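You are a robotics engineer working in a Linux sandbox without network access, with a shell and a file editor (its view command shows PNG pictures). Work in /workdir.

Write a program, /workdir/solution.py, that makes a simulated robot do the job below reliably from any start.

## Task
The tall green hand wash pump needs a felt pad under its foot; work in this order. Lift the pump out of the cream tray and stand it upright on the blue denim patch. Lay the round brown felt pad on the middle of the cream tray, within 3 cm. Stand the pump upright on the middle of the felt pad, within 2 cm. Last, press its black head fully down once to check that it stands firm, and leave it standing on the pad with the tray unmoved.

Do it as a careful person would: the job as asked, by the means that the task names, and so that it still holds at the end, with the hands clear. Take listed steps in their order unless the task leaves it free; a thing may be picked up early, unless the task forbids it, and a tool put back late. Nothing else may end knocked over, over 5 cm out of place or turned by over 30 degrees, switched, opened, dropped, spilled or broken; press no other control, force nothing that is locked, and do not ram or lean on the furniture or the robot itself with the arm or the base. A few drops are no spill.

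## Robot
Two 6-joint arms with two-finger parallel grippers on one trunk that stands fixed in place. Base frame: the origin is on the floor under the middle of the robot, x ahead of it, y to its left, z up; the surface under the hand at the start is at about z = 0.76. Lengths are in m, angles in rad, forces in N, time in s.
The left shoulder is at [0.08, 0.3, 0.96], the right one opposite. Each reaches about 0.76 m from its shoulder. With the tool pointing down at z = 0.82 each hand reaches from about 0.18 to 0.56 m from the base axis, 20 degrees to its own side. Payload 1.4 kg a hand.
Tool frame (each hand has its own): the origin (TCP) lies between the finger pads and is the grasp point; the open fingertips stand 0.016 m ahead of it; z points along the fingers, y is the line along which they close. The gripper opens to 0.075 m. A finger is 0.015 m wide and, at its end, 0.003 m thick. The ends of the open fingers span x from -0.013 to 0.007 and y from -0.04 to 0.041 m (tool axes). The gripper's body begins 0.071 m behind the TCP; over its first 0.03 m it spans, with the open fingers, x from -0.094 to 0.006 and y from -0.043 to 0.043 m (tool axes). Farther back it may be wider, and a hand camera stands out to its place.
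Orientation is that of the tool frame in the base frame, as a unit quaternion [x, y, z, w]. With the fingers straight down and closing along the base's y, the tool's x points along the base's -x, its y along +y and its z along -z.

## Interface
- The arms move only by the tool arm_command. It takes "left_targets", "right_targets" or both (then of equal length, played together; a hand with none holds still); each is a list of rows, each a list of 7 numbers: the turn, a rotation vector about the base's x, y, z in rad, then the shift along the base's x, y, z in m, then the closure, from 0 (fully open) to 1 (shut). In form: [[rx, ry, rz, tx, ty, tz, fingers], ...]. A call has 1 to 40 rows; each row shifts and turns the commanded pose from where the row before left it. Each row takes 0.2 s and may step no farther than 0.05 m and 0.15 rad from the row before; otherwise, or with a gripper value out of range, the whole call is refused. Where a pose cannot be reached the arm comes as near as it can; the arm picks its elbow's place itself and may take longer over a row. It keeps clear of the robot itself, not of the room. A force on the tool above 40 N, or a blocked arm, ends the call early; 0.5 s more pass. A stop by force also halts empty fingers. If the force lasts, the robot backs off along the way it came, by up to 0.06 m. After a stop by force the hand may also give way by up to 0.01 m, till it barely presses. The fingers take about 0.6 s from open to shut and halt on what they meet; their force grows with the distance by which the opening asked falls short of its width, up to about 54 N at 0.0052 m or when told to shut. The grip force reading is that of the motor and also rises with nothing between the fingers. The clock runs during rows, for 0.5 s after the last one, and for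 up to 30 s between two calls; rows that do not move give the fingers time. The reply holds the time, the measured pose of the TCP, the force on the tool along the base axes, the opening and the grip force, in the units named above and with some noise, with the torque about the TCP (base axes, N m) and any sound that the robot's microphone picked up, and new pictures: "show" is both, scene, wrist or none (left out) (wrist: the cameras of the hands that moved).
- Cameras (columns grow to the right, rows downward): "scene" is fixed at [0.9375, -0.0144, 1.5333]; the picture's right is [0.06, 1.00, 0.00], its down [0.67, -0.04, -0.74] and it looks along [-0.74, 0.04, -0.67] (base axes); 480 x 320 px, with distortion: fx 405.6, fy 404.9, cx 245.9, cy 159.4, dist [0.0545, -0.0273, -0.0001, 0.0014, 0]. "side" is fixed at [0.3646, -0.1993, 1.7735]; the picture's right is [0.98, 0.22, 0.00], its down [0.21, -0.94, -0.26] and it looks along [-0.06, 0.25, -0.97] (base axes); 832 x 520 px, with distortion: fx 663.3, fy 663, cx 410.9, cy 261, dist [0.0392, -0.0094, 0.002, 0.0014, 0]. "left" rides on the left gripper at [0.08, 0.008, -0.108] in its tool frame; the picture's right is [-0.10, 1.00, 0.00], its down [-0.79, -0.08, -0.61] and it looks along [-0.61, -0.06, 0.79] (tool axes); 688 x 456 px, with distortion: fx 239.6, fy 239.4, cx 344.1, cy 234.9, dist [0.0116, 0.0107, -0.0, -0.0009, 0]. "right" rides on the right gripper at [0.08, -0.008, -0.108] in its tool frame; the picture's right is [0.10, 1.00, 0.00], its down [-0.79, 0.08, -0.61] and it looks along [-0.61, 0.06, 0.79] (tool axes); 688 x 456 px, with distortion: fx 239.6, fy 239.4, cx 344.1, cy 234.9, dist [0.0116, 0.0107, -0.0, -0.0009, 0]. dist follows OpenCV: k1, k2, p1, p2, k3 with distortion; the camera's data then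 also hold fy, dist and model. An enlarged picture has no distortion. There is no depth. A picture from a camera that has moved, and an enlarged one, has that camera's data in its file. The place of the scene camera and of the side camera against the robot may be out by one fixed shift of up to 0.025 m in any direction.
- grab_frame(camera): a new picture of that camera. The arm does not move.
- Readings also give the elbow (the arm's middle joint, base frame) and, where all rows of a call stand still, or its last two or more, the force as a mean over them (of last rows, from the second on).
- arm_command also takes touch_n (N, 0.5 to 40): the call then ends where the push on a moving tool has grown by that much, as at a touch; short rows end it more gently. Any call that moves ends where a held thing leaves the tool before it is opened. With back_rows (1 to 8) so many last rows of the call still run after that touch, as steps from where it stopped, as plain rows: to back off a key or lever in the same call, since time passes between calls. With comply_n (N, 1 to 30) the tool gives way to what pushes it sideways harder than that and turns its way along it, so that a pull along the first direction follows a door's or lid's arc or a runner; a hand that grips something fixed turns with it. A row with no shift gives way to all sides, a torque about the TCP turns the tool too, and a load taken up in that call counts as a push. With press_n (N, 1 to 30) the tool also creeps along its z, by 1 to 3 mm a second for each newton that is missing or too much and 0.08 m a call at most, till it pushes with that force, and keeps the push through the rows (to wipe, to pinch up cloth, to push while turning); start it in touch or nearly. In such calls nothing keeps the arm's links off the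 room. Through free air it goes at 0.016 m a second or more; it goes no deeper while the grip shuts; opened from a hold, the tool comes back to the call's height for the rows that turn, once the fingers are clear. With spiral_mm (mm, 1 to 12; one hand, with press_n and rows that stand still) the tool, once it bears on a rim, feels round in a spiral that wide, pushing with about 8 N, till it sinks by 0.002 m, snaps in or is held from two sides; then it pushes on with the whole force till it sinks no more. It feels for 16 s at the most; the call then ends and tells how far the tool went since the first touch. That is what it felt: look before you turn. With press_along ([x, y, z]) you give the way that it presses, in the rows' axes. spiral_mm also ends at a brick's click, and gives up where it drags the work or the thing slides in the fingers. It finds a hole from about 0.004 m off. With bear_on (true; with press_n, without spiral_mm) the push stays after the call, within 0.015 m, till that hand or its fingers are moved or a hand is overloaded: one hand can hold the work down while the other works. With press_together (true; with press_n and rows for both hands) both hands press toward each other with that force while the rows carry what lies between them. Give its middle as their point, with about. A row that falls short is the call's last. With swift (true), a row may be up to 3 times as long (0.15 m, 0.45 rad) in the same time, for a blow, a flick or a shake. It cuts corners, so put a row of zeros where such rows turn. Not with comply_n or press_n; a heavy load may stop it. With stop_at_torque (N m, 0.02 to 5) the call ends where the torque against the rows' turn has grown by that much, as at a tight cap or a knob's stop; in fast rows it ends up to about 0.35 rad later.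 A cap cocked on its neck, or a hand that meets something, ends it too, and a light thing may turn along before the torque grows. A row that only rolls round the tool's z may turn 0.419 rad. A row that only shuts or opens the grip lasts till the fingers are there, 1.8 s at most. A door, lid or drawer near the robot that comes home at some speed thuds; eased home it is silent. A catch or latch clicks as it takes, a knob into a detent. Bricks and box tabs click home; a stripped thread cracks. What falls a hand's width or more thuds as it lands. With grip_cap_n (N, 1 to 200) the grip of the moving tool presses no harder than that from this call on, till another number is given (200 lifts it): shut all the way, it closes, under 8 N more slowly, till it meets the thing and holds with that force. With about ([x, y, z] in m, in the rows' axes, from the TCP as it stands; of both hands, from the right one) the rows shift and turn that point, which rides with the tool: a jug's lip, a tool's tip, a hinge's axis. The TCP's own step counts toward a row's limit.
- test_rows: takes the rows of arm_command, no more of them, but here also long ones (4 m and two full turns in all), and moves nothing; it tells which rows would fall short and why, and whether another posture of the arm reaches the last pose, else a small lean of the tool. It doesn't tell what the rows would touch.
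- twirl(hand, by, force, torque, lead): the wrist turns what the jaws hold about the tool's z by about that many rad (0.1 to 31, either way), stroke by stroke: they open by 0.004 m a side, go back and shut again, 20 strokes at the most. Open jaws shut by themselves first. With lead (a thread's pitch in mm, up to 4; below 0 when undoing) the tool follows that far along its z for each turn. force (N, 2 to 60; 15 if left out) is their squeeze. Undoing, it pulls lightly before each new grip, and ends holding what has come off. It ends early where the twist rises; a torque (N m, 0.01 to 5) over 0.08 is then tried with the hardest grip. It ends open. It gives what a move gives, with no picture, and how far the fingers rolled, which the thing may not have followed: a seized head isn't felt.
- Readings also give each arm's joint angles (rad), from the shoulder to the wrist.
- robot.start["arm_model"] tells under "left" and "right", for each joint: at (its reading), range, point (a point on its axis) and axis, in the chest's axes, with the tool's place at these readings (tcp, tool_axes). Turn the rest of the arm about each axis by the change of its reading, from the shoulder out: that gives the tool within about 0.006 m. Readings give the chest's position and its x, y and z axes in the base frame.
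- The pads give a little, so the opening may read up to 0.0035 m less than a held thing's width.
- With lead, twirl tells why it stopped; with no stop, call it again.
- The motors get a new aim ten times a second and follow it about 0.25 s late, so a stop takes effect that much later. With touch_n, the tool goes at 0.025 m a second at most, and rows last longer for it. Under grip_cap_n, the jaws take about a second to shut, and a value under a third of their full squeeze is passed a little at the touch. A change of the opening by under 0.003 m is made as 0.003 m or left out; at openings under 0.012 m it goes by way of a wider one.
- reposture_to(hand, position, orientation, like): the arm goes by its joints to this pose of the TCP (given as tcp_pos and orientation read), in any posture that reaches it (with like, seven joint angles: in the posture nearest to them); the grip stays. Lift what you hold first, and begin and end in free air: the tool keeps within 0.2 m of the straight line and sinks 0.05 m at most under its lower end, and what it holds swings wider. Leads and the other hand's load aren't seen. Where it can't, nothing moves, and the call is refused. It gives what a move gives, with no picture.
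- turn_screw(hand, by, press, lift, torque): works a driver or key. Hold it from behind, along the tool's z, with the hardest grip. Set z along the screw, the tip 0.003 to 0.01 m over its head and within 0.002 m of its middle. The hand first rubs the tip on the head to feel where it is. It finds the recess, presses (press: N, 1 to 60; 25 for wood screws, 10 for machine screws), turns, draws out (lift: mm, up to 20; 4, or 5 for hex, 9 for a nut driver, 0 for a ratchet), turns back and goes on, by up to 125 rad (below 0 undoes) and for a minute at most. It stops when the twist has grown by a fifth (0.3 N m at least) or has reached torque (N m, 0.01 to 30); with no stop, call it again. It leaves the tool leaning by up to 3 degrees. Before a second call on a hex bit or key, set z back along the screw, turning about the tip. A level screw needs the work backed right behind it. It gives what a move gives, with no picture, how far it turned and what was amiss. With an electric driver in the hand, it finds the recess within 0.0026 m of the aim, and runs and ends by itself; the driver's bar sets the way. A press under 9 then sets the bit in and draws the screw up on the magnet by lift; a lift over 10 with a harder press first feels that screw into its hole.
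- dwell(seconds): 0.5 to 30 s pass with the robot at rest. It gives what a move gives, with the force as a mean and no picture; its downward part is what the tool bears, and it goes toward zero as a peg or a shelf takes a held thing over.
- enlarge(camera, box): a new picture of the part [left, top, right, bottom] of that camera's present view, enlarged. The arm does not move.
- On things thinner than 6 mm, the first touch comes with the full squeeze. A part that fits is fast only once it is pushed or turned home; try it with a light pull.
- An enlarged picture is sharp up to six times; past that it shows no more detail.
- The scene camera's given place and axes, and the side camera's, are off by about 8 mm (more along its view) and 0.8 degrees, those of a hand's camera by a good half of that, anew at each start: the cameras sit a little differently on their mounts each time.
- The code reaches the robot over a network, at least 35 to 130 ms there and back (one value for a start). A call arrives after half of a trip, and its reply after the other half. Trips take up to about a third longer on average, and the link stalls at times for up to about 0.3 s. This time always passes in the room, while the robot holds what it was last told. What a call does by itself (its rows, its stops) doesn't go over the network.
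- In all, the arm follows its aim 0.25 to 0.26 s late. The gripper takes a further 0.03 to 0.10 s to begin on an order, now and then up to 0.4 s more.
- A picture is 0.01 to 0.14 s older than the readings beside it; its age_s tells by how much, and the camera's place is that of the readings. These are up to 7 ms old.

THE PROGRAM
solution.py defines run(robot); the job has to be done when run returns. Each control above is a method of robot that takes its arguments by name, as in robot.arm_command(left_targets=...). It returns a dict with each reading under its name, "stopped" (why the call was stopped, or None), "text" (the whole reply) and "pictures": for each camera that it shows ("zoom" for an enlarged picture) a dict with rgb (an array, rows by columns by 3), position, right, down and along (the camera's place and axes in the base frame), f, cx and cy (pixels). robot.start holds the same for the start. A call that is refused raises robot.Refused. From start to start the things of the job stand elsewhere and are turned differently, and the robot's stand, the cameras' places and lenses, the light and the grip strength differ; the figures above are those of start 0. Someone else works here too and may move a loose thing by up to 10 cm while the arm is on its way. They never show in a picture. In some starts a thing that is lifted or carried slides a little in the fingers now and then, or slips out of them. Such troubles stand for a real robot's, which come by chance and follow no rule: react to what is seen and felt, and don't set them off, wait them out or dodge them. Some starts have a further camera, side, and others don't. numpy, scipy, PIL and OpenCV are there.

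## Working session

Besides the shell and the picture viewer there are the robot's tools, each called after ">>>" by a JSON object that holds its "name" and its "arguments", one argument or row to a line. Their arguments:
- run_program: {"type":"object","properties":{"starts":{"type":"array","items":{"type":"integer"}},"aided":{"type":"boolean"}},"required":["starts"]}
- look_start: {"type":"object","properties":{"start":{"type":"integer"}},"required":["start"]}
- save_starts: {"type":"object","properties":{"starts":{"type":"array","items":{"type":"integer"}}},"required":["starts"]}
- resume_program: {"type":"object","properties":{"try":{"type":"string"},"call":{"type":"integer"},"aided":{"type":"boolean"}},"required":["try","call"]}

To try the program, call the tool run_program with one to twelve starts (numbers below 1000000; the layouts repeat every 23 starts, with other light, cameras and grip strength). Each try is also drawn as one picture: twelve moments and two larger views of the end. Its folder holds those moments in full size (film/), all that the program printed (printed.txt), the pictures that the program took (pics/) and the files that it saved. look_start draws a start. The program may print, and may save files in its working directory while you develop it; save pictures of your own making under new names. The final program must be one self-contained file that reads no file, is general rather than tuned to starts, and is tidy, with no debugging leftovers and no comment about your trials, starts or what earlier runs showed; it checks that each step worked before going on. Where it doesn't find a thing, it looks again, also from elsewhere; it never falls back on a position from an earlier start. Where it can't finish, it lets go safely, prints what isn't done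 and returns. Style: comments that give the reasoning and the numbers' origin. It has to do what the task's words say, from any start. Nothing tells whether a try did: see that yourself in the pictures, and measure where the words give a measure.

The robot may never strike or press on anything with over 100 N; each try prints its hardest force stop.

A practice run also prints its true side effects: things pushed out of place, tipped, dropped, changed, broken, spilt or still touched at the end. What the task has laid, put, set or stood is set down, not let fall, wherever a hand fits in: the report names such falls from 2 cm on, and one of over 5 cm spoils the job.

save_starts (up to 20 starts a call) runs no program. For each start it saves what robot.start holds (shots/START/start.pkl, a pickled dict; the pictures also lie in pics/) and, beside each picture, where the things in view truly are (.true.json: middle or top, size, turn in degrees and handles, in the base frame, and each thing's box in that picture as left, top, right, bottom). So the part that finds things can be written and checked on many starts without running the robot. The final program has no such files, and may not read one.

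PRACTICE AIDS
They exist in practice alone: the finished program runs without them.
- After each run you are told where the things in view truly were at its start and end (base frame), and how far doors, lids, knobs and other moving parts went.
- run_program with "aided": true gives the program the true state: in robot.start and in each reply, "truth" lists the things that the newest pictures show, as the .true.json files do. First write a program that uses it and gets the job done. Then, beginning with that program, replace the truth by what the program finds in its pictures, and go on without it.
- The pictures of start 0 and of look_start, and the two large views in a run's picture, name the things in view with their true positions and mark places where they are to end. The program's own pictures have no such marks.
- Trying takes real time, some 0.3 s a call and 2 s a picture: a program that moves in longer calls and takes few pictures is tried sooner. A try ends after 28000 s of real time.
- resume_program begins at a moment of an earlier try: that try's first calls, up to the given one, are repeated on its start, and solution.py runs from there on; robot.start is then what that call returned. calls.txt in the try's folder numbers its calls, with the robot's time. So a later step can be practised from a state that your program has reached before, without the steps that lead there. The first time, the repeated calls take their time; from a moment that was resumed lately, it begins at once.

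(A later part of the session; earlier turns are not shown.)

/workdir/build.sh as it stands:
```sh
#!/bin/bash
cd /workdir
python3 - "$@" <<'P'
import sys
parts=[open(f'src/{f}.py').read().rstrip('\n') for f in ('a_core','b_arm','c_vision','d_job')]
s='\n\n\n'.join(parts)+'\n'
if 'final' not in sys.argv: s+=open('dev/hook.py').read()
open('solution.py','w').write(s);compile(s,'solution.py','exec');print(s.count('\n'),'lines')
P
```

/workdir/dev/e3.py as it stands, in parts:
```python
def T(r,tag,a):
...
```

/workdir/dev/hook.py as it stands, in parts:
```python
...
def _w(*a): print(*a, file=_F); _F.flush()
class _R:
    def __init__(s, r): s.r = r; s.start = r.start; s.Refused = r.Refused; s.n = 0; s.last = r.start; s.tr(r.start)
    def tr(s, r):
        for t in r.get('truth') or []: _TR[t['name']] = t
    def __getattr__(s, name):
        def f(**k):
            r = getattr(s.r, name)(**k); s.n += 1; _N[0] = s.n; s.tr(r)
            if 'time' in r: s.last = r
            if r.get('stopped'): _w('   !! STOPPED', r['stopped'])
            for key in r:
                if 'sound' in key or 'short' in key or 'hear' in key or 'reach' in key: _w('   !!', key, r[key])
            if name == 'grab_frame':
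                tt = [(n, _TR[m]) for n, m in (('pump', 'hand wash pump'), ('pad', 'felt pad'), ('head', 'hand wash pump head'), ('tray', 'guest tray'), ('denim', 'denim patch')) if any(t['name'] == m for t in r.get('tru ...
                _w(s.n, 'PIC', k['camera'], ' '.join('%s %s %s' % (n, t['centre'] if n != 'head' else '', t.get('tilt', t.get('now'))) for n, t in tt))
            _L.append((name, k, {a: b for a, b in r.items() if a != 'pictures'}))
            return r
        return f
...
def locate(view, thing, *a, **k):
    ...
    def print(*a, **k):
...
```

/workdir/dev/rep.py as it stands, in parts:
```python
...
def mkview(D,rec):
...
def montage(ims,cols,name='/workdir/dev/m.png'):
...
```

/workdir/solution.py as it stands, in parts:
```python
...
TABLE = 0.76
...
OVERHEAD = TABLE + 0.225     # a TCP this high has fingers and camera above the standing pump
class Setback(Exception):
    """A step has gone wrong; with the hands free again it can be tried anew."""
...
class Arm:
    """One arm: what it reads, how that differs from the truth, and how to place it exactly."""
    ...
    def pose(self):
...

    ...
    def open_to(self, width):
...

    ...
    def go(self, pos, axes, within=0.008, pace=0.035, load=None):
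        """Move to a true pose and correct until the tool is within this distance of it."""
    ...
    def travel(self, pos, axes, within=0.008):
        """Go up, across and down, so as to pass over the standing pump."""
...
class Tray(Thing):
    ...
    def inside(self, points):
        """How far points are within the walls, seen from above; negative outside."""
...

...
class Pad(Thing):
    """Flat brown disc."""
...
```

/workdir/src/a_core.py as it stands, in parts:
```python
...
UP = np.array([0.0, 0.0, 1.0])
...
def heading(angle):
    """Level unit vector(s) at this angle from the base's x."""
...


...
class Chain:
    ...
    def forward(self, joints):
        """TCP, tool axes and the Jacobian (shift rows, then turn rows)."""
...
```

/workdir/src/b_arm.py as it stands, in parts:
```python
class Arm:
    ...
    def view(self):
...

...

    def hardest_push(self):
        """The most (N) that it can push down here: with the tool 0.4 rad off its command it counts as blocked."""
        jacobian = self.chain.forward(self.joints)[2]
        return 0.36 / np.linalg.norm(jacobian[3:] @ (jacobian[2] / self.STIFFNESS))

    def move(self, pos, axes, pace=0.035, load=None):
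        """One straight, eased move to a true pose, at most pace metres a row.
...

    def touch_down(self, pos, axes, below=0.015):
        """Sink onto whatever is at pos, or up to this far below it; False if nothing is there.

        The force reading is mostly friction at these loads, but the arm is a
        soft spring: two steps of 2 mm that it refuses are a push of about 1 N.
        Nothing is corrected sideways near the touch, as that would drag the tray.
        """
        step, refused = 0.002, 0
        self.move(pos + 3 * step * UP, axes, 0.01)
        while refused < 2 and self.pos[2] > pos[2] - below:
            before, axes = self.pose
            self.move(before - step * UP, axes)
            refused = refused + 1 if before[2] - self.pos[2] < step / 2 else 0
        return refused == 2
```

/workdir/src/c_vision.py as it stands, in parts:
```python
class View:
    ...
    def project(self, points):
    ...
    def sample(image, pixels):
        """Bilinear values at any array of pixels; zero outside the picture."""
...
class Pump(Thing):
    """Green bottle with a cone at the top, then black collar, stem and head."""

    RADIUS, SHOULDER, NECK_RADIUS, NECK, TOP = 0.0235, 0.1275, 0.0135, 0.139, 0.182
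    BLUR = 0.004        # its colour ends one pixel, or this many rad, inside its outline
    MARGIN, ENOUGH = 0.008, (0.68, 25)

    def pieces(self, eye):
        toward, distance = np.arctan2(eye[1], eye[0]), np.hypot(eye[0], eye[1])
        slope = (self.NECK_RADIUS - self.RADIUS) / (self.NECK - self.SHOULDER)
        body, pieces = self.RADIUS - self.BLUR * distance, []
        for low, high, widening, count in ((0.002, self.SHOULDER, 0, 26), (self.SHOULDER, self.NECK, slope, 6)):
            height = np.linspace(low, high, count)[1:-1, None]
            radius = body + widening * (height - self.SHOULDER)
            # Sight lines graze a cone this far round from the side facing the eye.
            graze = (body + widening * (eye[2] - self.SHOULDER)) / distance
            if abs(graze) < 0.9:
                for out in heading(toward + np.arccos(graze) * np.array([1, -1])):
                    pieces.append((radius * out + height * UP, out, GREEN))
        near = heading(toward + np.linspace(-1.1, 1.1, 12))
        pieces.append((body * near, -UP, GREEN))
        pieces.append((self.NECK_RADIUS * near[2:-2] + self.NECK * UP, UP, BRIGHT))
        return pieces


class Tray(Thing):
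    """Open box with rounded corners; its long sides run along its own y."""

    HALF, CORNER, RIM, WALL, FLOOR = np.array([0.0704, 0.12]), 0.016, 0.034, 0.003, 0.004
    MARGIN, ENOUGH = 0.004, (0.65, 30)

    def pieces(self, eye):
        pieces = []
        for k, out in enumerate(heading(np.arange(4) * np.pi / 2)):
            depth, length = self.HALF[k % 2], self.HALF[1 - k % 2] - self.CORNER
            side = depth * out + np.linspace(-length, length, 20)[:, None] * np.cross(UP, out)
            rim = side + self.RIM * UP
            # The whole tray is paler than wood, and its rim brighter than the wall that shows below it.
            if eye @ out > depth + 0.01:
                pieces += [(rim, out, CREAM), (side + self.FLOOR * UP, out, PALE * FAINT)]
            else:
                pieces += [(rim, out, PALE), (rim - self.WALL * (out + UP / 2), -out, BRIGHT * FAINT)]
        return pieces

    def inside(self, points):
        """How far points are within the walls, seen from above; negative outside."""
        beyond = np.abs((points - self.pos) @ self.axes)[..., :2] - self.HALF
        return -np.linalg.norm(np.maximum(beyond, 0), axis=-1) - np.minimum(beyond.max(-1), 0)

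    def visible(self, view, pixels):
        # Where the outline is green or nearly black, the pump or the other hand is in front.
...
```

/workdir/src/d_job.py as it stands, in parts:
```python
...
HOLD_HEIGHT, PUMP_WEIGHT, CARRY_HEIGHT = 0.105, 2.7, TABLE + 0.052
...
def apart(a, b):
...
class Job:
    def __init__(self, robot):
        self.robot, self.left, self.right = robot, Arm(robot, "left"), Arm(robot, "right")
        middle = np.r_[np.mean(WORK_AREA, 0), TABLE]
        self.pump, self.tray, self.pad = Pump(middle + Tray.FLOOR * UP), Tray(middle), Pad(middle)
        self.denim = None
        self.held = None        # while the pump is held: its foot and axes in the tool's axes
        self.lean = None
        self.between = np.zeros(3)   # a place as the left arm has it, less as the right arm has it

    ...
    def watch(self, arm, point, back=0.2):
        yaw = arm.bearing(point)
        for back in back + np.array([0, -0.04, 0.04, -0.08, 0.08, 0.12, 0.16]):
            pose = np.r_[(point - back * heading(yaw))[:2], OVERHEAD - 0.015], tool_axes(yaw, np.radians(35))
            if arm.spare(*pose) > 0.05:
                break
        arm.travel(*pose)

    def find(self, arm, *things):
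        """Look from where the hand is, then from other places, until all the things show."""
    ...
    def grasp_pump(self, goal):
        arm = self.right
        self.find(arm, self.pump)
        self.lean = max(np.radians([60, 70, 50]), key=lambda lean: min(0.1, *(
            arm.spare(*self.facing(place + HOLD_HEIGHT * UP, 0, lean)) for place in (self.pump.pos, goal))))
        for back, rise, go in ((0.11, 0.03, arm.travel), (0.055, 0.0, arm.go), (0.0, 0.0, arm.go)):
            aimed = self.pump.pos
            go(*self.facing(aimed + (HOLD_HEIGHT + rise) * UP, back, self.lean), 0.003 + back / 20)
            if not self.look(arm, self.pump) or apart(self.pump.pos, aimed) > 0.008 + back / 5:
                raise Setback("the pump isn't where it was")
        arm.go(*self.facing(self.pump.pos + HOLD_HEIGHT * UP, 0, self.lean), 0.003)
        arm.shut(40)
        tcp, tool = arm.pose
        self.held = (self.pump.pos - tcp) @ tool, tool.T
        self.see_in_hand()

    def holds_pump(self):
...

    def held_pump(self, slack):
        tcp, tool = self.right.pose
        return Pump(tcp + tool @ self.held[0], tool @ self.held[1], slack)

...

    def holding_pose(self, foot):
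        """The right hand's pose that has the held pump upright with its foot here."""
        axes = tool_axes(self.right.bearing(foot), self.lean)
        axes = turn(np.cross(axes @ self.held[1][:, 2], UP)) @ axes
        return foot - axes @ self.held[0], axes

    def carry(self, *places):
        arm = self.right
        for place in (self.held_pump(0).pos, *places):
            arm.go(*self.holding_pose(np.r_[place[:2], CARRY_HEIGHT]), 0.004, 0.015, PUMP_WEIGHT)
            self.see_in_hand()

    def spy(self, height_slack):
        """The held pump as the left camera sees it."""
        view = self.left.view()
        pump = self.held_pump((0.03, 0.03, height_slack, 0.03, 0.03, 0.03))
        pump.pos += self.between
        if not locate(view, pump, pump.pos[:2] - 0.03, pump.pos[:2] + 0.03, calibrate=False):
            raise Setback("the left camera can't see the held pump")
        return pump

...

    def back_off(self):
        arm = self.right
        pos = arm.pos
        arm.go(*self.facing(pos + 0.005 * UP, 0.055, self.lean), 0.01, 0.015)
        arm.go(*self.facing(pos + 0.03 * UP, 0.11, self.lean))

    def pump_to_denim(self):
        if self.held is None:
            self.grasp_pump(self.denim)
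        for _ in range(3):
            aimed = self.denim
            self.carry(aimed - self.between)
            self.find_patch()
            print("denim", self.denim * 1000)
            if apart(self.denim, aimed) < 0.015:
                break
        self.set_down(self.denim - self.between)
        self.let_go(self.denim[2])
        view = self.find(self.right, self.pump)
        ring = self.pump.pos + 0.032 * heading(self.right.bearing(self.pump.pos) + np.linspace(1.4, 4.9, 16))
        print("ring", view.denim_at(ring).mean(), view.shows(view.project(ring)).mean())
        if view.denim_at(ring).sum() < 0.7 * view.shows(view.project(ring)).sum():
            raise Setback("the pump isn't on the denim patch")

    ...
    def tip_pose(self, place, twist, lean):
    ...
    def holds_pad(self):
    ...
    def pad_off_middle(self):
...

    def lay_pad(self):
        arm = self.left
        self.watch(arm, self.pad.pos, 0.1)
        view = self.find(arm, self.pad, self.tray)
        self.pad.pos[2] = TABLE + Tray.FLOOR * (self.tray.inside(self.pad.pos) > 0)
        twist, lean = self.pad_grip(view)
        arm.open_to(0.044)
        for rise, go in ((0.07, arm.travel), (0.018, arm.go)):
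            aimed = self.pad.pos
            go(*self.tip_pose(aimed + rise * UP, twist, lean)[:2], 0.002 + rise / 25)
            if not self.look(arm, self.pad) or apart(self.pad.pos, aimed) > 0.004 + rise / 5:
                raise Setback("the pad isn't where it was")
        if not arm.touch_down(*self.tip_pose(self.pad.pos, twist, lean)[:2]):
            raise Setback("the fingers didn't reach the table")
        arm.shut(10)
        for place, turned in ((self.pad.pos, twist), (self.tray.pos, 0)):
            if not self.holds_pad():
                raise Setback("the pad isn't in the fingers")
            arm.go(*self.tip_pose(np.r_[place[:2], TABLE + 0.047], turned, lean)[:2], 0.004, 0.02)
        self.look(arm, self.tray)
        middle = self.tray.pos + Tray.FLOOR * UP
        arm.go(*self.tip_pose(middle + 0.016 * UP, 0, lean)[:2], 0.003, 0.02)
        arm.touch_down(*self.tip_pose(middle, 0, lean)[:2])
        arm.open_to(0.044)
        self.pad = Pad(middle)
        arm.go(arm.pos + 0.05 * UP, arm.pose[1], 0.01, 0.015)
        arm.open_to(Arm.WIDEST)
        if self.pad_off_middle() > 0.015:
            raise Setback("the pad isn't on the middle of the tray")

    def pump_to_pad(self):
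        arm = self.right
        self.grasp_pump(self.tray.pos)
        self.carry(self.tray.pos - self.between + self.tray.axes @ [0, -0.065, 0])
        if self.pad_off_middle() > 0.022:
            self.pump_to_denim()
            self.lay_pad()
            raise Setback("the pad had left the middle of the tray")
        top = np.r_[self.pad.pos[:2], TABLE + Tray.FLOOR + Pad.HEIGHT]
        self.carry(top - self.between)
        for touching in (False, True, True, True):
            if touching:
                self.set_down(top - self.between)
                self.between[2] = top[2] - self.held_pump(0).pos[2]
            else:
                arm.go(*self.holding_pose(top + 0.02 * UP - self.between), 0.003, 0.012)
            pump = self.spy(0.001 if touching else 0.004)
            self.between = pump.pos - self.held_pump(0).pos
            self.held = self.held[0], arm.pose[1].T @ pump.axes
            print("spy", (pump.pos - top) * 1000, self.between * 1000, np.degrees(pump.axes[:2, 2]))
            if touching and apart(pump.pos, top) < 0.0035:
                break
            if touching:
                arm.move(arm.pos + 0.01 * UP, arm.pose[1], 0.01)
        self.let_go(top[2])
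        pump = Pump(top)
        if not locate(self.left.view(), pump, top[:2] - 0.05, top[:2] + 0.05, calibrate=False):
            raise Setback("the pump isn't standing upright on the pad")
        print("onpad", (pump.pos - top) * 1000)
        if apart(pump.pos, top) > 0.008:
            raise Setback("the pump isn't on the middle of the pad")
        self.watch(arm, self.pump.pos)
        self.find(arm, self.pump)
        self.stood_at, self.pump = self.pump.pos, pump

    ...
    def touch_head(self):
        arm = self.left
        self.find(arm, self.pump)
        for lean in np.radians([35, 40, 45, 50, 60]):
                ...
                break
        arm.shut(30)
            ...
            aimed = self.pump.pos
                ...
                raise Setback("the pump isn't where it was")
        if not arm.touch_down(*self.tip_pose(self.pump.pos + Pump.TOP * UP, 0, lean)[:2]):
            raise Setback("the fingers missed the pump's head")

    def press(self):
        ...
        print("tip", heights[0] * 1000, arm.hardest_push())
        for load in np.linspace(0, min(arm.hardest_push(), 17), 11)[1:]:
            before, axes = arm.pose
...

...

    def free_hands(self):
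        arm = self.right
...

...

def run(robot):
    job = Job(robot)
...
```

View /workdir/dev/m.png

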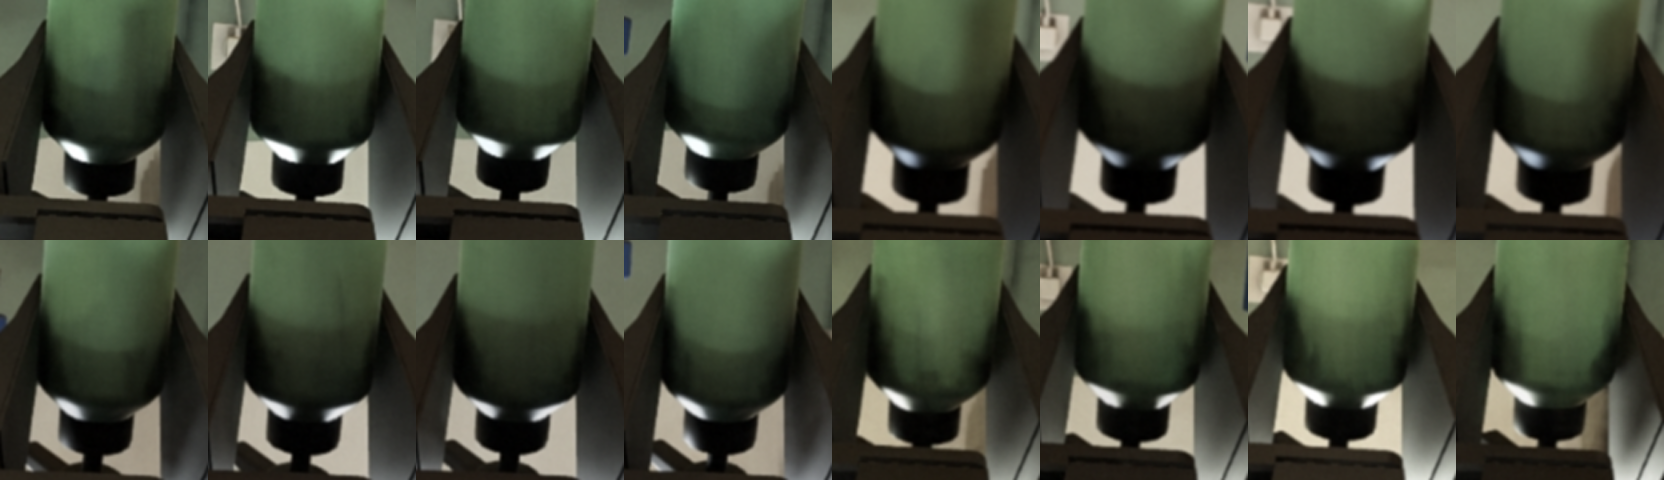

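```bash
cd /workdir; cp -r src src_v1; python3 - <<'E'
import re
s=open('src/b_arm.py').read()
i=s.index('    def touch_down')
s=s[:i]+'''    def touch_down(self, pos, axes, force, below=0.015):
        """Sink onto what is at pos, or up to this far below it, and rest this force (N) on it.

        False if nothing is there.  The force reading is mostly friction at
        these loads, so the touch shows as a step that the tool doesn't follow.
        From there on only the load is raised, as further steps would bend the
        wrist and shove the thing underneath.  A tool that sinks under the
        load was merely held up by friction.
        """
        step, load, push, sinking = 0.002, self.load, 0.0, True
        self.move(pos + 3 * step * UP, axes, 0.01)
        while sinking or push < force:
            height = self.pos[2]
            if height < pos[2] - below:
                self.load = load
                return False
            if sinking:
                if push == 0:
                    place, axes = self.pose
                push, self.load = 0.0, load
                self.move(np.r_[place[:2], height - step], axes)
            else:
                push = min(force, 2 * push + step / self.give()[2])
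                self.move(*self.pose, load=load - push)
            sinking = height - self.pos[2] > step / 2
        return True

    def lift_off(self, height, load=0.0):
        """Take the push off, then go straight up until the tool has truly risen by this much."""
        goal = self.pos[2] + height
        self.move(*self.pose, load=load)
        for _ in range(8):
            pos, axes = self.pose
            if pos[2] < goal:
                self.move(pos + max(goal - pos[2], 0.001) * UP, axes, 0.01)
'''
s=s.replace('''        jacobian = self.chain.forward(self.joints)[2]
        return 0.36 / np.linalg.norm(jacobian[3:] @ (jacobian[2] / self.STIFFNESS))
''','''        return 0.36 / np.linalg.norm(self.give()[3:])
''')
s=s.replace('''    def hardest_push(self):''','''    def give(self):
        """Shift (m) and turn (rad) of the tool for each newton that pushes it up."""
        jacobian = self.chain.forward(self.joints)[2]
        return jacobian @ (jacobian[2] / self.STIFFNESS)

    def hardest_push(self):''')
open('src/b_arm.py','w').write(s)

s=open('src/c_vision.py').read()
s=s.replace("RADIUS, SHOULDER, NECK_RADIUS, NECK, TOP = 0.0235, 0.1275, 0.0135, 0.139, 0.182","RADIUS, SHOULDER, NECK_RADIUS, NECK, COLLAR, TOP = 0.0235, 0.1275, 0.0135, 0.139, 0.152, 0.182")
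s=s.replace('''        return pieces


class Tray''','''        return pieces

    def collar_shift(self, view):
        """How far up its axis the collar's top shows from where it should; None if it doesn't show.

        For the holding hand's camera, which sees the black collar from below
        against the bright room, on both sides of the stem.
        """
        eye = (view.eye - self.pos) @ self.axes
        rim = self.NECK_RADIUS * heading(np.arctan2(eye[1], eye[0]) + np.array([-0.9, -0.7, -0.5, 0.5, 0.7, 0.9]))
        shifts = np.arange(0.008, -0.03, -0.0005)
        points = self.pos + (rim[:, None] + (self.COLLAR + shifts[:, None]) * UP) @ self.axes.T
        bright = view.sample(view.log, view.project(points)).mean((0, 2))
        drop = bright[:-6] - bright[6:]
        edges = np.flatnonzero((drop[1:-1] > 0.7) & (drop[1:-1] >= drop[:-2]) & (drop[1:-1] > drop[2:]))
        return shifts[edges[0] + 4] if len(edges) else None


class HeldPump(Pump):
    """The pump as the other hand's camera sees it: only the part below the holding fingers."""

    ENOUGH = 0.7, 22

    def pieces(self, eye):
        return [(curve[curve[:, 2] < 0.085], out, cue) for curve, out, cue in super().pieces(eye) if curve[0, 2] < 0.02]


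class Tray''')
open('src/c_vision.py','w').write(s)
E
cat > dev/t9.py <<'E'
exec(open('/workdir/dev/rep.py').read())
for run in ('011_start0','011_start8','011_start13','011_start17'):
    D=load('runs/'+run);prev=None;out=[]
    for r in D['views']:
        if r['side']=='right' and r['calls'] and r['calls'][0][:2]==('fit','Pump'):
            v=mkview(D,r)
            if prev!='fit':
                d=r['calls'][0][2]; held=((d['pos']-v.tcp)@v.tool, v.tool.T@d['axes']); out.append('|')
            p=Pump(v.tcp+v.tool@held[0],v.tool@held[1]); c=p.collar_shift(v)
            out.append('%.1f'%(c*1000) if c is not None else 'None')
        if r['side']=='right': prev=r['calls'][0][0] if r['calls'] else None
    print(run,' '.join(out))
E
python3 dev/t9.py
```

```text
011_start0 | -1.5 -1.5 -1.5 | -1.0 -0.5 -1.5 -1.5 -1.5 -1.5 -1.0 | -1.5 -2.0 -2.5 -2.0 -2.0
011_start8 | -1.0 -1.0 -1.5 | -1.0 -1.5 -1.5 -1.0 -1.5 -1.5 -1.5 | -2.0 | -1.5 | -2.0 -2.5 -2.5 -2.5 -2.5 -2.5 -5.5 | -2.0 -2.0 -2.5 -2.5 -2.5
011_start13 | -1.0 -1.0 -1.5 | -2.0 -2.0 -1.0 -1.0 -1.5 -1.5 -2.0
011_start17 | -1.0 -1.0 -2.0 | -1.5 -2.0 -3.0 -2.5 -2.0 -2.0 -7.5 | -1.5 -2.0 -2.5 -2.5 -2.0 | -2.0 -2.0 -2.5 -2.0 -2.0
```

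```bash
cd /workdir; cat > dev/t8.py <<'E'
exec(open('/workdir/dev/rep.py').read())
ims=[]
for run,ns in (('011_start8',None),('011_start17',None)):
    D=load('runs/'+run);L=[r for r in D['views'] if r['side']=='right' and r['calls'] and r['calls'][0][:2]==('fit','Pump')]
    for r in (L[17:19] if run[-1]=='8' else L[8:10]):
        v=mkview(D,r); im=np.clip(v.rgb-12,0,255).astype(np.uint8)[...,::-1][190:340,280:410]
        t=r['truth']['hand wash pump'];print(run,r['n'],np.array(t['centre'])*1000-v.tcp*1000,r['truth']['hand wash pump head']['axis'],v.width)
        ims.append(cv2.resize(np.ascontiguousarray(im),None,fx=2.5,fy=2.5,interpolation=cv2.INTER_CUBIC))
montage(ims,4)
E
python3 dev/t8.py
```

```text
011_start8 187 [ -9.1  -7.9 -37.2] [-0.02, -0.03, -1.0] 0.046
011_start8 190 [-13.1  -7.4 -34.7] [-0.01, -0.03, -1.0] 0.0452
011_start17 108 [ 20.9  -5.8 -31.2] [-0.02, -0.02, -1.0] 0.0452
011_start17 110 [ 20.6  -3.2 -34.4] [0.0, 0.02, -1.0] 0.0452
```

View /workdir/dev/m.png

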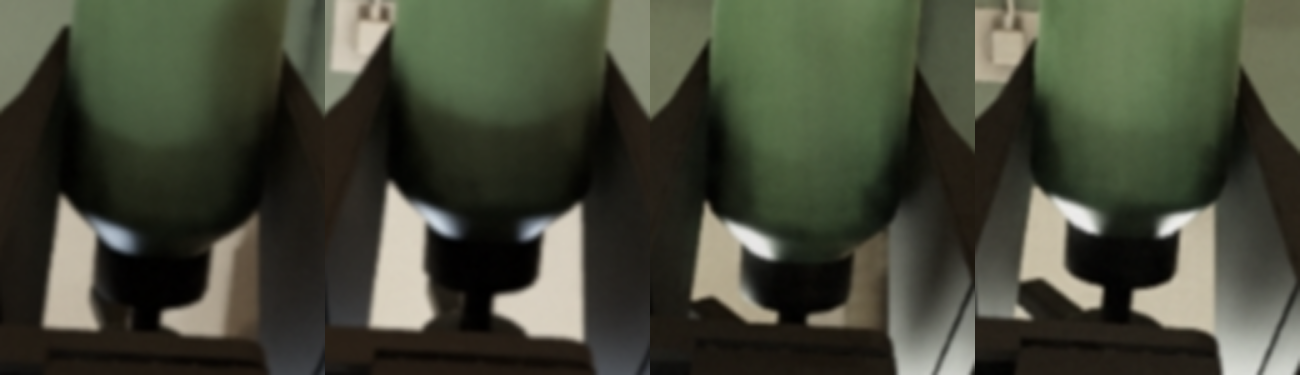

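```bash
cd /workdir; python3 - <<'E'
s=open('src/d_job.py').read()
def sub(a,b,new):
    global s
    i=s.index(a);j=s.index(b,i);s=s[:i]+new+s[j:]
s=s.replace("""        self.lean = None
""","""        self.lean = self.collar = self.offset_at_tray = None
""")
s=s.replace("""        self.held = (self.pump.pos - tcp) @ tool, tool.T
        self.see_in_hand()
""","""        self.held, self.collar = ((self.pump.pos - tcp) @ tool, tool.T), None
        self.see_in_hand()
        if self.tray.inside(self.pump.pos + self.between) > 0:
            self.spy()
            self.offset_at_tray = arm.offset
""")
sub("    def held_pump(","    def holding_pose",'''    def held_pump(self):
        tcp, tool = self.right.pose
        return Pump(tcp + tool @ self.held[0], tool @ self.held[1])

    def see_in_hand(self):
        """Follow the pump as it slides down in the fingers."""
        if not self.holds_pump():
            raise Setback("the pump isn't in the fingers")
        shift = self.held_pump().collar_shift(self.right.view())
        print("collar", shift and shift * 1000)
        if shift is not None:
            self.collar = shift if self.collar is None else self.collar
            foot, axes = self.held
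            self.held = foot + (shift - self.collar) * axes[:, 2], axes

''')
s=s.replace("held_pump(0)","held_pump()")
sub("    def spy(","    def back_off",'''    def spy(self):
        """The held pump as the left camera sees it, while it stands at a known height."""
        felt = self.held_pump().pos
        self.watch(self.left, self.tray.pos)
        view = self.left.view()
        pump = HeldPump(np.r_[(felt + self.between)[:2], self.pump.pos[2]], slack=(0.03, 0.03, 0.0005, 0.02, 0.02, 0.02))
        if not locate(view, pump, pump.pos[:2] - 0.04, pump.pos[:2] + 0.04, calibrate=False):
            raise Setback("the left camera can't see the held pump")
        self.between = (pump.pos - felt) * [1, 1, 0]
        print("spy", pump.pos * 1000, self.between * 1000, np.degrees(pump.axes[:2, 2]))
        return pump

    def set_down(self, foot):
        arm = self.right
        arm.go(*self.holding_pose(foot + 0.018 * UP), 0.003, 0.012)
        self.see_in_hand()
        if not arm.touch_down(*self.holding_pose(foot), PUMP_WEIGHT, 0.03):
            raise Setback("the pump met nothing to stand on")
        self.pump = Pump(np.r_[self.held_pump().pos[:2], foot[2]])

    def let_go(self):
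        arm = self.right
        self.held = None
        for gap in (0.004, 0.004, 0.009):
            arm.open_to(2 * Pump.RADIUS + gap)
        arm.open_to(Arm.WIDEST)
        self.back_off()

''')
s=s.replace("self.let_go(self.denim[2])","self.let_go()")
s=s.replace('''        if not arm.touch_down(*self.tip_pose(self.pad.pos, twist, lean)[:2]):
            raise Setback("the fingers didn't reach the table")
''','''        if not arm.touch_down(*self.tip_pose(self.pad.pos, twist, lean)[:2], 1.5):
            raise Setback("the fingers didn't reach the table")
        arm.lift_off(0.0003)
''')
s=s.replace('''        arm.touch_down(*self.tip_pose(middle, 0, lean)[:2])
        arm.open_to(0.044)
        self.pad = Pad(middle)
        arm.go(arm.pos + 0.05 * UP, arm.pose[1], 0.01, 0.015)
        arm.open_to(Arm.WIDEST)
''','''        self.pad = Pad(middle)
        self.leave_pad(*self.tip_pose(middle, 0, lean)[:2])
''')
s=s.replace('''    def lay_pad(self):''','''    def leave_pad(self, pos, axes, below=0.015):
        arm = self.left
        arm.touch_down(pos, axes, 1.0, below)
        arm.lift_off(0.0012)
        arm.open_to(0.036)
        arm.go(arm.pos + 0.05 * UP, arm.pose[1], 0.01, 0.015)
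        arm.open_to(Arm.WIDEST)

    def lay_pad(self):''')
sub("    def pump_to_pad","        pump = Pump(top)\n",'''    def pump_to_pad(self):
        arm = self.right
        self.grasp_pump(self.tray.pos)
        for allowed in (0.005, 0.006, 0.008, 0.008):
            self.carry()
            if self.offset_at_tray is not None:
                arm.offset = self.offset_at_tray
            self.carry(self.tray.pos - self.between + self.tray.axes @ [0, -0.06, 0])
            if self.pad_off_middle() > 0.022:
                self.pump_to_denim()
                self.lay_pad()
                raise Setback("the pad had left the middle of the tray")
            top = np.r_[self.pad.pos[:2], TABLE + Tray.FLOOR + Pad.HEIGHT]
            self.carry(top - self.between)
            self.set_down(top - self.between)
            if apart(self.spy().pos, top) < allowed:
                break
            arm.lift_off(0.008, PUMP_WEIGHT)
        else:
            raise Setback("the pump keeps missing the middle of the pad")
        self.let_go()
''')
s=s.replace('''        for place in (self.held_pump().pos, *places):
            arm.go(*self.holding_pose(np.r_[place[:2], CARRY_HEIGHT]), 0.004, 0.015, PUMP_WEIGHT)
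            self.see_in_hand()
''','''        place = self.held_pump().pos if place is None else place
        arm.go(*self.holding_pose(np.r_[place[:2], CARRY_HEIGHT]), 0.004, 0.015, PUMP_WEIGHT)
        self.see_in_hand()
''').replace("def carry(self, *places):","def carry(self, place=None):")
s=s.replace('''            self.grasp_pump(self.denim)
''','''            self.grasp_pump(self.denim)
        self.carry()
''')
s=s.replace("Pump.TOP * UP, 0, lean)[:2]):","Pump.TOP * UP, 0, lean)[:2], 1.0):")
s=s.replace("        for load in np.linspace(0, min(arm.hardest_push(), 17), 11)[1:]:","        for load in np.linspace(1, min(arm.hardest_push(), 17), 11)[1:]:")
sub("    def free_hands","def run(",'''    def free_right(self):
        arm = self.right
        if self.holds_pump():
            self.carry()
            self.carry(self.denim - self.between)
            self.set_down(self.denim - self.between)
            self.let_go()
        elif arm.closure > 0:
            self.pump.pos[:2], self.held = self.held_pump().pos[:2], None
            arm.open_to(Arm.WIDEST)
            self.back_off()

    def free_left(self):
        arm = self.left
        if self.holds_pad():
            self.leave_pad(*arm.pose, 0.06)
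        arm.go(np.r_[arm.pos[:2], max(arm.pos[2], OVERHEAD)], arm.pose[1], 0.01, 0.025, load=0)
        arm.open_to(Arm.WIDEST)

    def attempt(self, step, times):
        for _ in range(times):
            try:
                step()
                return True
            except Setback as setback:
                print("Setback:", setback)
            for free in (self.free_left, self.free_right):
                for _ in range(3):
                    try:
                        free()
                        break
                    except Setback as setback:
                        print("Setback:", setback)
        return False


''')
s=s.replace('''        arm.travel(*pose)

    def find(''','''        if np.linalg.norm(pose[0] - arm.pos) > 0.02:
            arm.travel(*pose)

    def find(''')
open('src/d_job.py','w').write(s)
h=open('dev/hook.py').read()
h=h.replace("""' '.join('%s %s %s' % (n, t['centre'] if n != 'head' else '', t.get('tilt', t.get('now'))) for n, t in tt))""","""_truth(dict(tt)))""")
h=h.replace("class _R:","""def _truth(t):
    s = ''
    if 'pump' in t:
        ax = np.array(t['head']['axis']) if 'head' in t else np.array([0, 0, -1.])
        s += 'foot %s tilt %s/%d ' % ((np.array(t['pump']['centre']) + 0.076 * ax) * 1000, (-ax[:2] * 57.3).round() + 0, t['pump']['tilt'])
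    if 'head' in t and t['head']['now']: s += 'head %s ' % t['head']['now']
    for n in ('pad', 'tray', 'denim'):
        if n in t: s += '%s %s ' % (n, (np.array(t[n]['centre'])[:3 if n == 'pad' else 2] * 1000).round().astype(int))
    return s
class _R:""")
open('dev/hook.py','w').write(h)
E
./build.sh; python3 -c "import ast;ast.parse(open('solution.py').read())"
```

```text
1130 lines
```

>>> {"name": "run_program", "arguments": {
  "starts": [8,13,17],
  "aided": true
}}

```text
start 8: the program ran to its end; ended at 221 s after 198 calls; force stops 0; side effects: none; picture: runs/015_start8/film.png
truly, at the start (base frame, m): hand wash pump middle [0.485, 0.1, 0.84], turned 90.0 degrees; denim patch middle [0.482, -0.168, 0.763], its own corners [[0.569, -0.22, 0.763], [0.555, -0.103, 0.765], [0.398, -0.118, 0.763], [0.412, -0.235, 0.763]], 100% lying open; felt pad middle [0.441, 0.301, 0.762], turned 150.0 degrees; guest tray middle [0.485, 0.1, 0.777], turned 90.0 degrees; hand wash pump head middle [0.492, 0.1, 0.939], slid to -0.0 (shut 0.0, open 0.013); red wool cake middle [0.456, 0.45, 0.79], turned -90.0 degrees; sewing machine needle bar middle [0.664, -0.348, 0.88], slid to 0.0003 (shut 0.0, open 0.015); sewing machine foot lifter middle [0.676, -0.303, 0.943], turned to 40.0 degrees (shut 0.0, open 40.0); sewing machine presser foot middle [0.678, -0.348, 0.852], slid to 0.016 (shut 0.0, open 0.016); wool winder crank middle [0.529, 0.61, 0.829], turned to 0.0 degrees (shut 0.0, open 180.0); sewing machine middle [0.676, -0.48, 0.899], turned -90.0 degrees; wool winder spindle middle [0.586, 0.61, 0.873], turned to 0.0 degrees (shut 0.0, open 90.0); button press lever middle [0.679, 0.148, 1.082], turned to 0.0 degrees (shut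 0.0, open 66.0); button press ram middle [0.751, 0.179, 0.937], slid to 0.0 (shut 0.0, open 0.076); white thread spool middle [0.676, -0.49, 1.049], turned 90.0 degrees; white bobbin middle [0.736, -0.17, 0.766], turned 90.0 degrees
truly, at the end (base frame, m): hand wash pump middle [0.488, 0.104, 0.844], turned 124.0 degrees; denim patch middle [0.482, -0.168, 0.763], its own corners [[0.569, -0.22, 0.763], [0.555, -0.103, 0.765], [0.398, -0.118, 0.763], [0.412, -0.235, 0.763]], 100% lying open; felt pad middle [0.487, 0.1, 0.766], turned 133.0 degrees; guest tray middle [0.486, 0.1, 0.777], turned 90.0 degrees; hand wash pump head middle [0.494, 0.109, 0.943], slid to -0.0 (shut 0.0, open 0.013); red wool cake middle [0.456, 0.45, 0.79], turned -90.0 degrees; brass thimble middle [0.676, -0.01, 0.771], turned 90.0 degrees; button press lever middle [0.679, 0.148, 1.082], turned to 0.0 degrees (shut 0.0, open 66.0); blue thread spool middle [0.716, -0.09, 0.781], turned 90.0 degrees; sewing machine foot lifter middle [0.676, -0.303, 0.943], turned to 40.0 degrees (shut 0.0, open 40.0); sewing machine sew key middle [0.636, -0.348, 0.925], slid to -0.0 (shut 0.0, open 0.002); button press ram middle [0.751, 0.179, 0.937], slid to 0.0 (shut 0.0, open 0.076)
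truly, parts that move: hand wash pump head slides from 0 (shut) to 13 (open) mm: -0 at the start, -0 to 13 on the way, -0 at the end; sewing machine needle bar slides from 0 (shut) to 15 (open) mm: 0.3 at the start, 0.3 to 0.3 on the way, 0.3 at the end; sewing machine foot lifter turns from 0 (shut) to 40 (open) degrees: 40 at the start, 40 to 40 on the way, 40 at the end; sewing machine presser foot slides from 0 (shut) to 16 (open) mm: 16 at the start, 16 to 16 on the way, 16 at the end; wool winder crank turns from 0 (shut) to 180 (open) degrees: 0 at the start, 0 to 0 on the way, 0 at the end; wool winder spindle turns from 0 (shut) to 90 (open) degrees: 0 at the start, 0 to 0 on the way, 0 at the end; button press lever turns from 0 (shut) to 66 (open) degrees: 0 at the start, 0 to 0 on the way, 0 at the end; button press ram slides from 0 (shut) to 76 (open) mm: 0 at the start, 0 to 0 on the way, 0 at the end
Setback: the right arm was stopped: stopped in row 6 (right hand): the held thing left the tool; the commanded pose is now the measured one
Setback: the right arm was stopped: stopped in row 6 (right hand): the held thing left the tool; the commanded pose is now the measured one
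calls 198 pics 58 time 221.3

start 13: the program ran to its end; ended at 269 s after 239 calls; force stops 0; side effects: none; picture: runs/015_start13/film.png
truly, at the start (base frame, m): hand wash pump middle [0.435, 0.0, 0.84], turned 90.0 degrees; denim patch middle [0.432, -0.268, 0.763], its own corners [[0.519, -0.32, 0.763], [0.505, -0.203, 0.765], [0.348, -0.218, 0.763], [0.362, -0.335, 0.763]], 100% lying open; felt pad middle [0.36, 0.152, 0.762], turned 84.0 degrees; guest tray middle [0.435, 0.0, 0.777], turned 90.0 degrees; hand wash pump head middle [0.442, 0.0, 0.939], slid to -0.0 (shut 0.0, open 0.013); red wool cake middle [0.406, 0.35, 0.79], turned -90.0 degrees; wool winder crank middle [0.479, 0.51, 0.829], turned to 0.0 degrees (shut 0.0, open 180.0); sewing machine sew key middle [0.586, -0.448, 0.925], slid to -0.0 (shut 0.0, open 0.002); wool winder spindle middle [0.536, 0.51, 0.873], turned to 0.0 degrees (shut 0.0, open 90.0); sewing machine foot lifter middle [0.626, -0.403, 0.943], turned to 40.0 degrees (shut 0.0, open 40.0); sewing machine needle bar middle [0.614, -0.448, 0.88], slid to 0.0003 (shut 0.0, open 0.015); sewing machine presser foot middle [0.628, -0.448, 0.852], slid to 0.016 (shut 0.0, open 0.016); blue thread spool middle [0.666, -0.19, 0.781], turned 90.0 degrees; white bobbin middle [0.686, -0.27, 0.766], turned 90.0 degrees; brass thimble middle [0.626, -0.11, 0.771], turned 90.0 degrees; bare steel bobbin middle [0.736, -0.31, 0.766], turned 90.0 degrees
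truly, at the end (base frame, m): hand wash pump middle [0.437, 0.004, 0.844], turned 90.0 degrees; denim patch middle [0.432, -0.268, 0.763], its own corners [[0.519, -0.32, 0.763], [0.505, -0.203, 0.765], [0.348, -0.218, 0.763], [0.362, -0.335, 0.763]], 100% lying open; felt pad middle [0.437, 0.004, 0.766], turned 121.0 degrees; guest tray middle [0.435, 0.0, 0.777], turned 90.0 degrees; hand wash pump head middle [0.444, 0.005, 0.943], slid to -0.0 (shut 0.0, open 0.013); red wool cake middle [0.406, 0.35, 0.79], turned -90.0 degrees; button press lever middle [0.629, 0.048, 1.082], turned to 0.0 degrees (shut 0.0, open 66.0); brass thimble middle [0.626, -0.11, 0.771], turned 90.0 degrees; button press ram middle [0.701, 0.079, 0.937], slid to 0.0 (shut 0.0, open 0.076); blue thread spool middle [0.666, -0.19, 0.781], turned 90.0 degrees; sewing machine foot lifter middle [0.626, -0.403, 0.943], turned to 40.0 degrees (shut 0.0, open 40.0); sewing machine sew key middle [0.586, -0.448, 0.925], slid to -0.0 (shut 0.0, open 0.002)
truly, parts that move: hand wash pump head slides from 0 (shut) to 13 (open) mm: -0 at the start, -0 to 13 on the way, -0 at the end; wool winder crank turns from 0 (shut) to 180 (open) degrees: 0 at the start, 0 to 0 on the way, 0 at the end; sewing machine sew key slides from 0 (shut) to 2 (open) mm: -0 at the start, -0 to -0 on the way, -0 at the end; wool winder spindle turns from 0 (shut) to 90 (open) degrees: 0 at the start, 0 to 0 on the way, 0 at the end; sewing machine foot lifter turns from 0 (shut) to 40 (open) degrees: 40 at the start, 40 to 40 on the way, 40 at the end; sewing machine needle bar slides from 0 (shut) to 15 (open) mm: 0.3 at the start, 0.3 to 0.3 on the way, 0.3 at the end; sewing machine presser foot slides from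 0 (shut) to 16 (open) mm: 16 at the start, 16 to 16 on the way, 16 at the end; button press lever turns from 0 (shut) to 66 (open) degrees: 0 at the start, 0 to 0 on the way, 0 at the end
Setback: the pad isn't on the middle of the tray
calls 239 pics 60 time 268.5

start 17: the program ran to its end; ended at 284 s after 244 calls; force stops 1, the hardest at 40 N; side effects: none; picture: runs/015_start17/film.png
truly, at the start (base frame, m): hand wash pump middle [0.435, 0.05, 0.84], turned 90.0 degrees; denim patch middle [0.432, -0.218, 0.763], its own corners [[0.519, -0.27, 0.763], [0.505, -0.153, 0.765], [0.348, -0.168, 0.763], [0.362, -0.285, 0.763]], 100% lying open; felt pad middle [0.381, 0.285, 0.762], turned 72.0 degrees; guest tray middle [0.435, 0.05, 0.777], turned 90.0 degrees; hand wash pump head middle [0.442, 0.05, 0.939], slid to -0.0 (shut 0.0, open 0.013); red wool cake middle [0.406, 0.4, 0.79], turned -90.0 degrees; sewing machine sew key middle [0.586, -0.398, 0.925], slid to -0.0 (shut 0.0, open 0.002); sewing machine foot lifter middle [0.626, -0.353, 0.943], turned to 40.0 degrees (shut 0.0, open 40.0); sewing machine presser foot middle [0.628, -0.398, 0.852], slid to 0.016 (shut 0.0, open 0.016); wool winder crank middle [0.479, 0.56, 0.829], turned to 0.0 degrees (shut 0.0, open 180.0); wool winder spindle middle [0.536, 0.56, 0.873], turned to 0.0 degrees (shut 0.0, open 90.0); white bobbin middle [0.686, -0.22, 0.766], turned 90.0 degrees; blue thread spool middle [0.666, -0.14, 0.781], turned 90.0 degrees; sewing machine middle [0.626, -0.53, 0.899], turned -90.0 degrees; brass thimble middle [0.626, -0.06, 0.771], turned 90.0 degrees; button press ram middle [0.701, 0.129, 0.937], slid to 0.0 (shut 0.0, open 0.076)
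truly, at the end (base frame, m): hand wash pump middle [0.436, 0.054, 0.844], turned 99.0 degrees; denim patch middle [0.432, -0.218, 0.763], its own corners [[0.519, -0.27, 0.763], [0.505, -0.153, 0.765], [0.348, -0.168, 0.763], [0.362, -0.285, 0.763]], 100% lying open; felt pad middle [0.436, 0.052, 0.766], turned 39.0 degrees; guest tray middle [0.435, 0.049, 0.777], turned 90.0 degrees; hand wash pump head middle [0.443, 0.056, 0.943], slid to -0.0 (shut 0.0, open 0.013); red wool cake middle [0.406, 0.4, 0.79], turned -90.0 degrees; button press lever middle [0.629, 0.098, 1.082], turned to -0.0 degrees (shut 0.0, open 66.0); brass thimble middle [0.626, -0.06, 0.771], turned 90.0 degrees; blue thread spool middle [0.666, -0.14, 0.781], turned 90.0 degrees; sewing machine foot lifter middle [0.626, -0.353, 0.943], turned to 40.0 degrees (shut 0.0, open 40.0); sewing machine sew key middle [0.586, -0.398, 0.925], slid to -0.0 (shut 0.0, open 0.002); button press ram middle [0.701, 0.129, 0.937], slid to 0.0 (shut 0.0, open 0.076)
truly, parts that move: hand wash pump head slides from 0 (shut) to 13 (open) mm: -0 at the start, -0 to 13 on the way, -0 at the end; sewing machine sew key slides from 0 (shut) to 2 (open) mm: -0 at the start, -0 to -0 on the way, -0 at the end; sewing machine foot lifter turns from 0 (shut) to 40 (open) degrees: 40 at the start, 40 to 40 on the way, 40 at the end; sewing machine presser foot slides from 0 (shut) to 16 (open) mm: 16 at the start, 16 to 16 on the way, 16 at the end; wool winder crank turns from 0 (shut) to 180 (open) degrees: 0 at the start, 0 to 0 on the way, 0 at the end; wool winder spindle turns from 0 (shut) to 90 (open) degrees: 0 at the start, 0 to 0 on the way, 0 at the end; button press ram slides from 0 (shut) to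 76 (open) mm: 0 at the start, 0 to 9.3 on the way, 0 at the end; button press lever turns from 0 (shut) to 66 (open) degrees: 0 at the start, 0 to 7 on the way, -0 at the end
Setback: the left arm was stopped: stopped in row 7 (left hand): the arm was blocked (forearm on something outside); the commanded pose is now the measured one
Setback: the left arm was stopped: stopped in row 4 (left hand): the arm was blocked (hand on something outside); the commanded pose is now the measured one
Setback: the left arm was stopped: stopped in row 3 (left hand): the force on the tool passed its limit at 40 N (the readings are from after the stop); the commanded pose is now the measured one
Setback: the left arm was stopped: stopped in row 3 (left hand): the arm was blocked (hand on something outside); the commanded pose is now the measured one
Setback: the pad is out of reach
Setback: the pad isn't where it was
calls 244 pics 67 time 283.9
```

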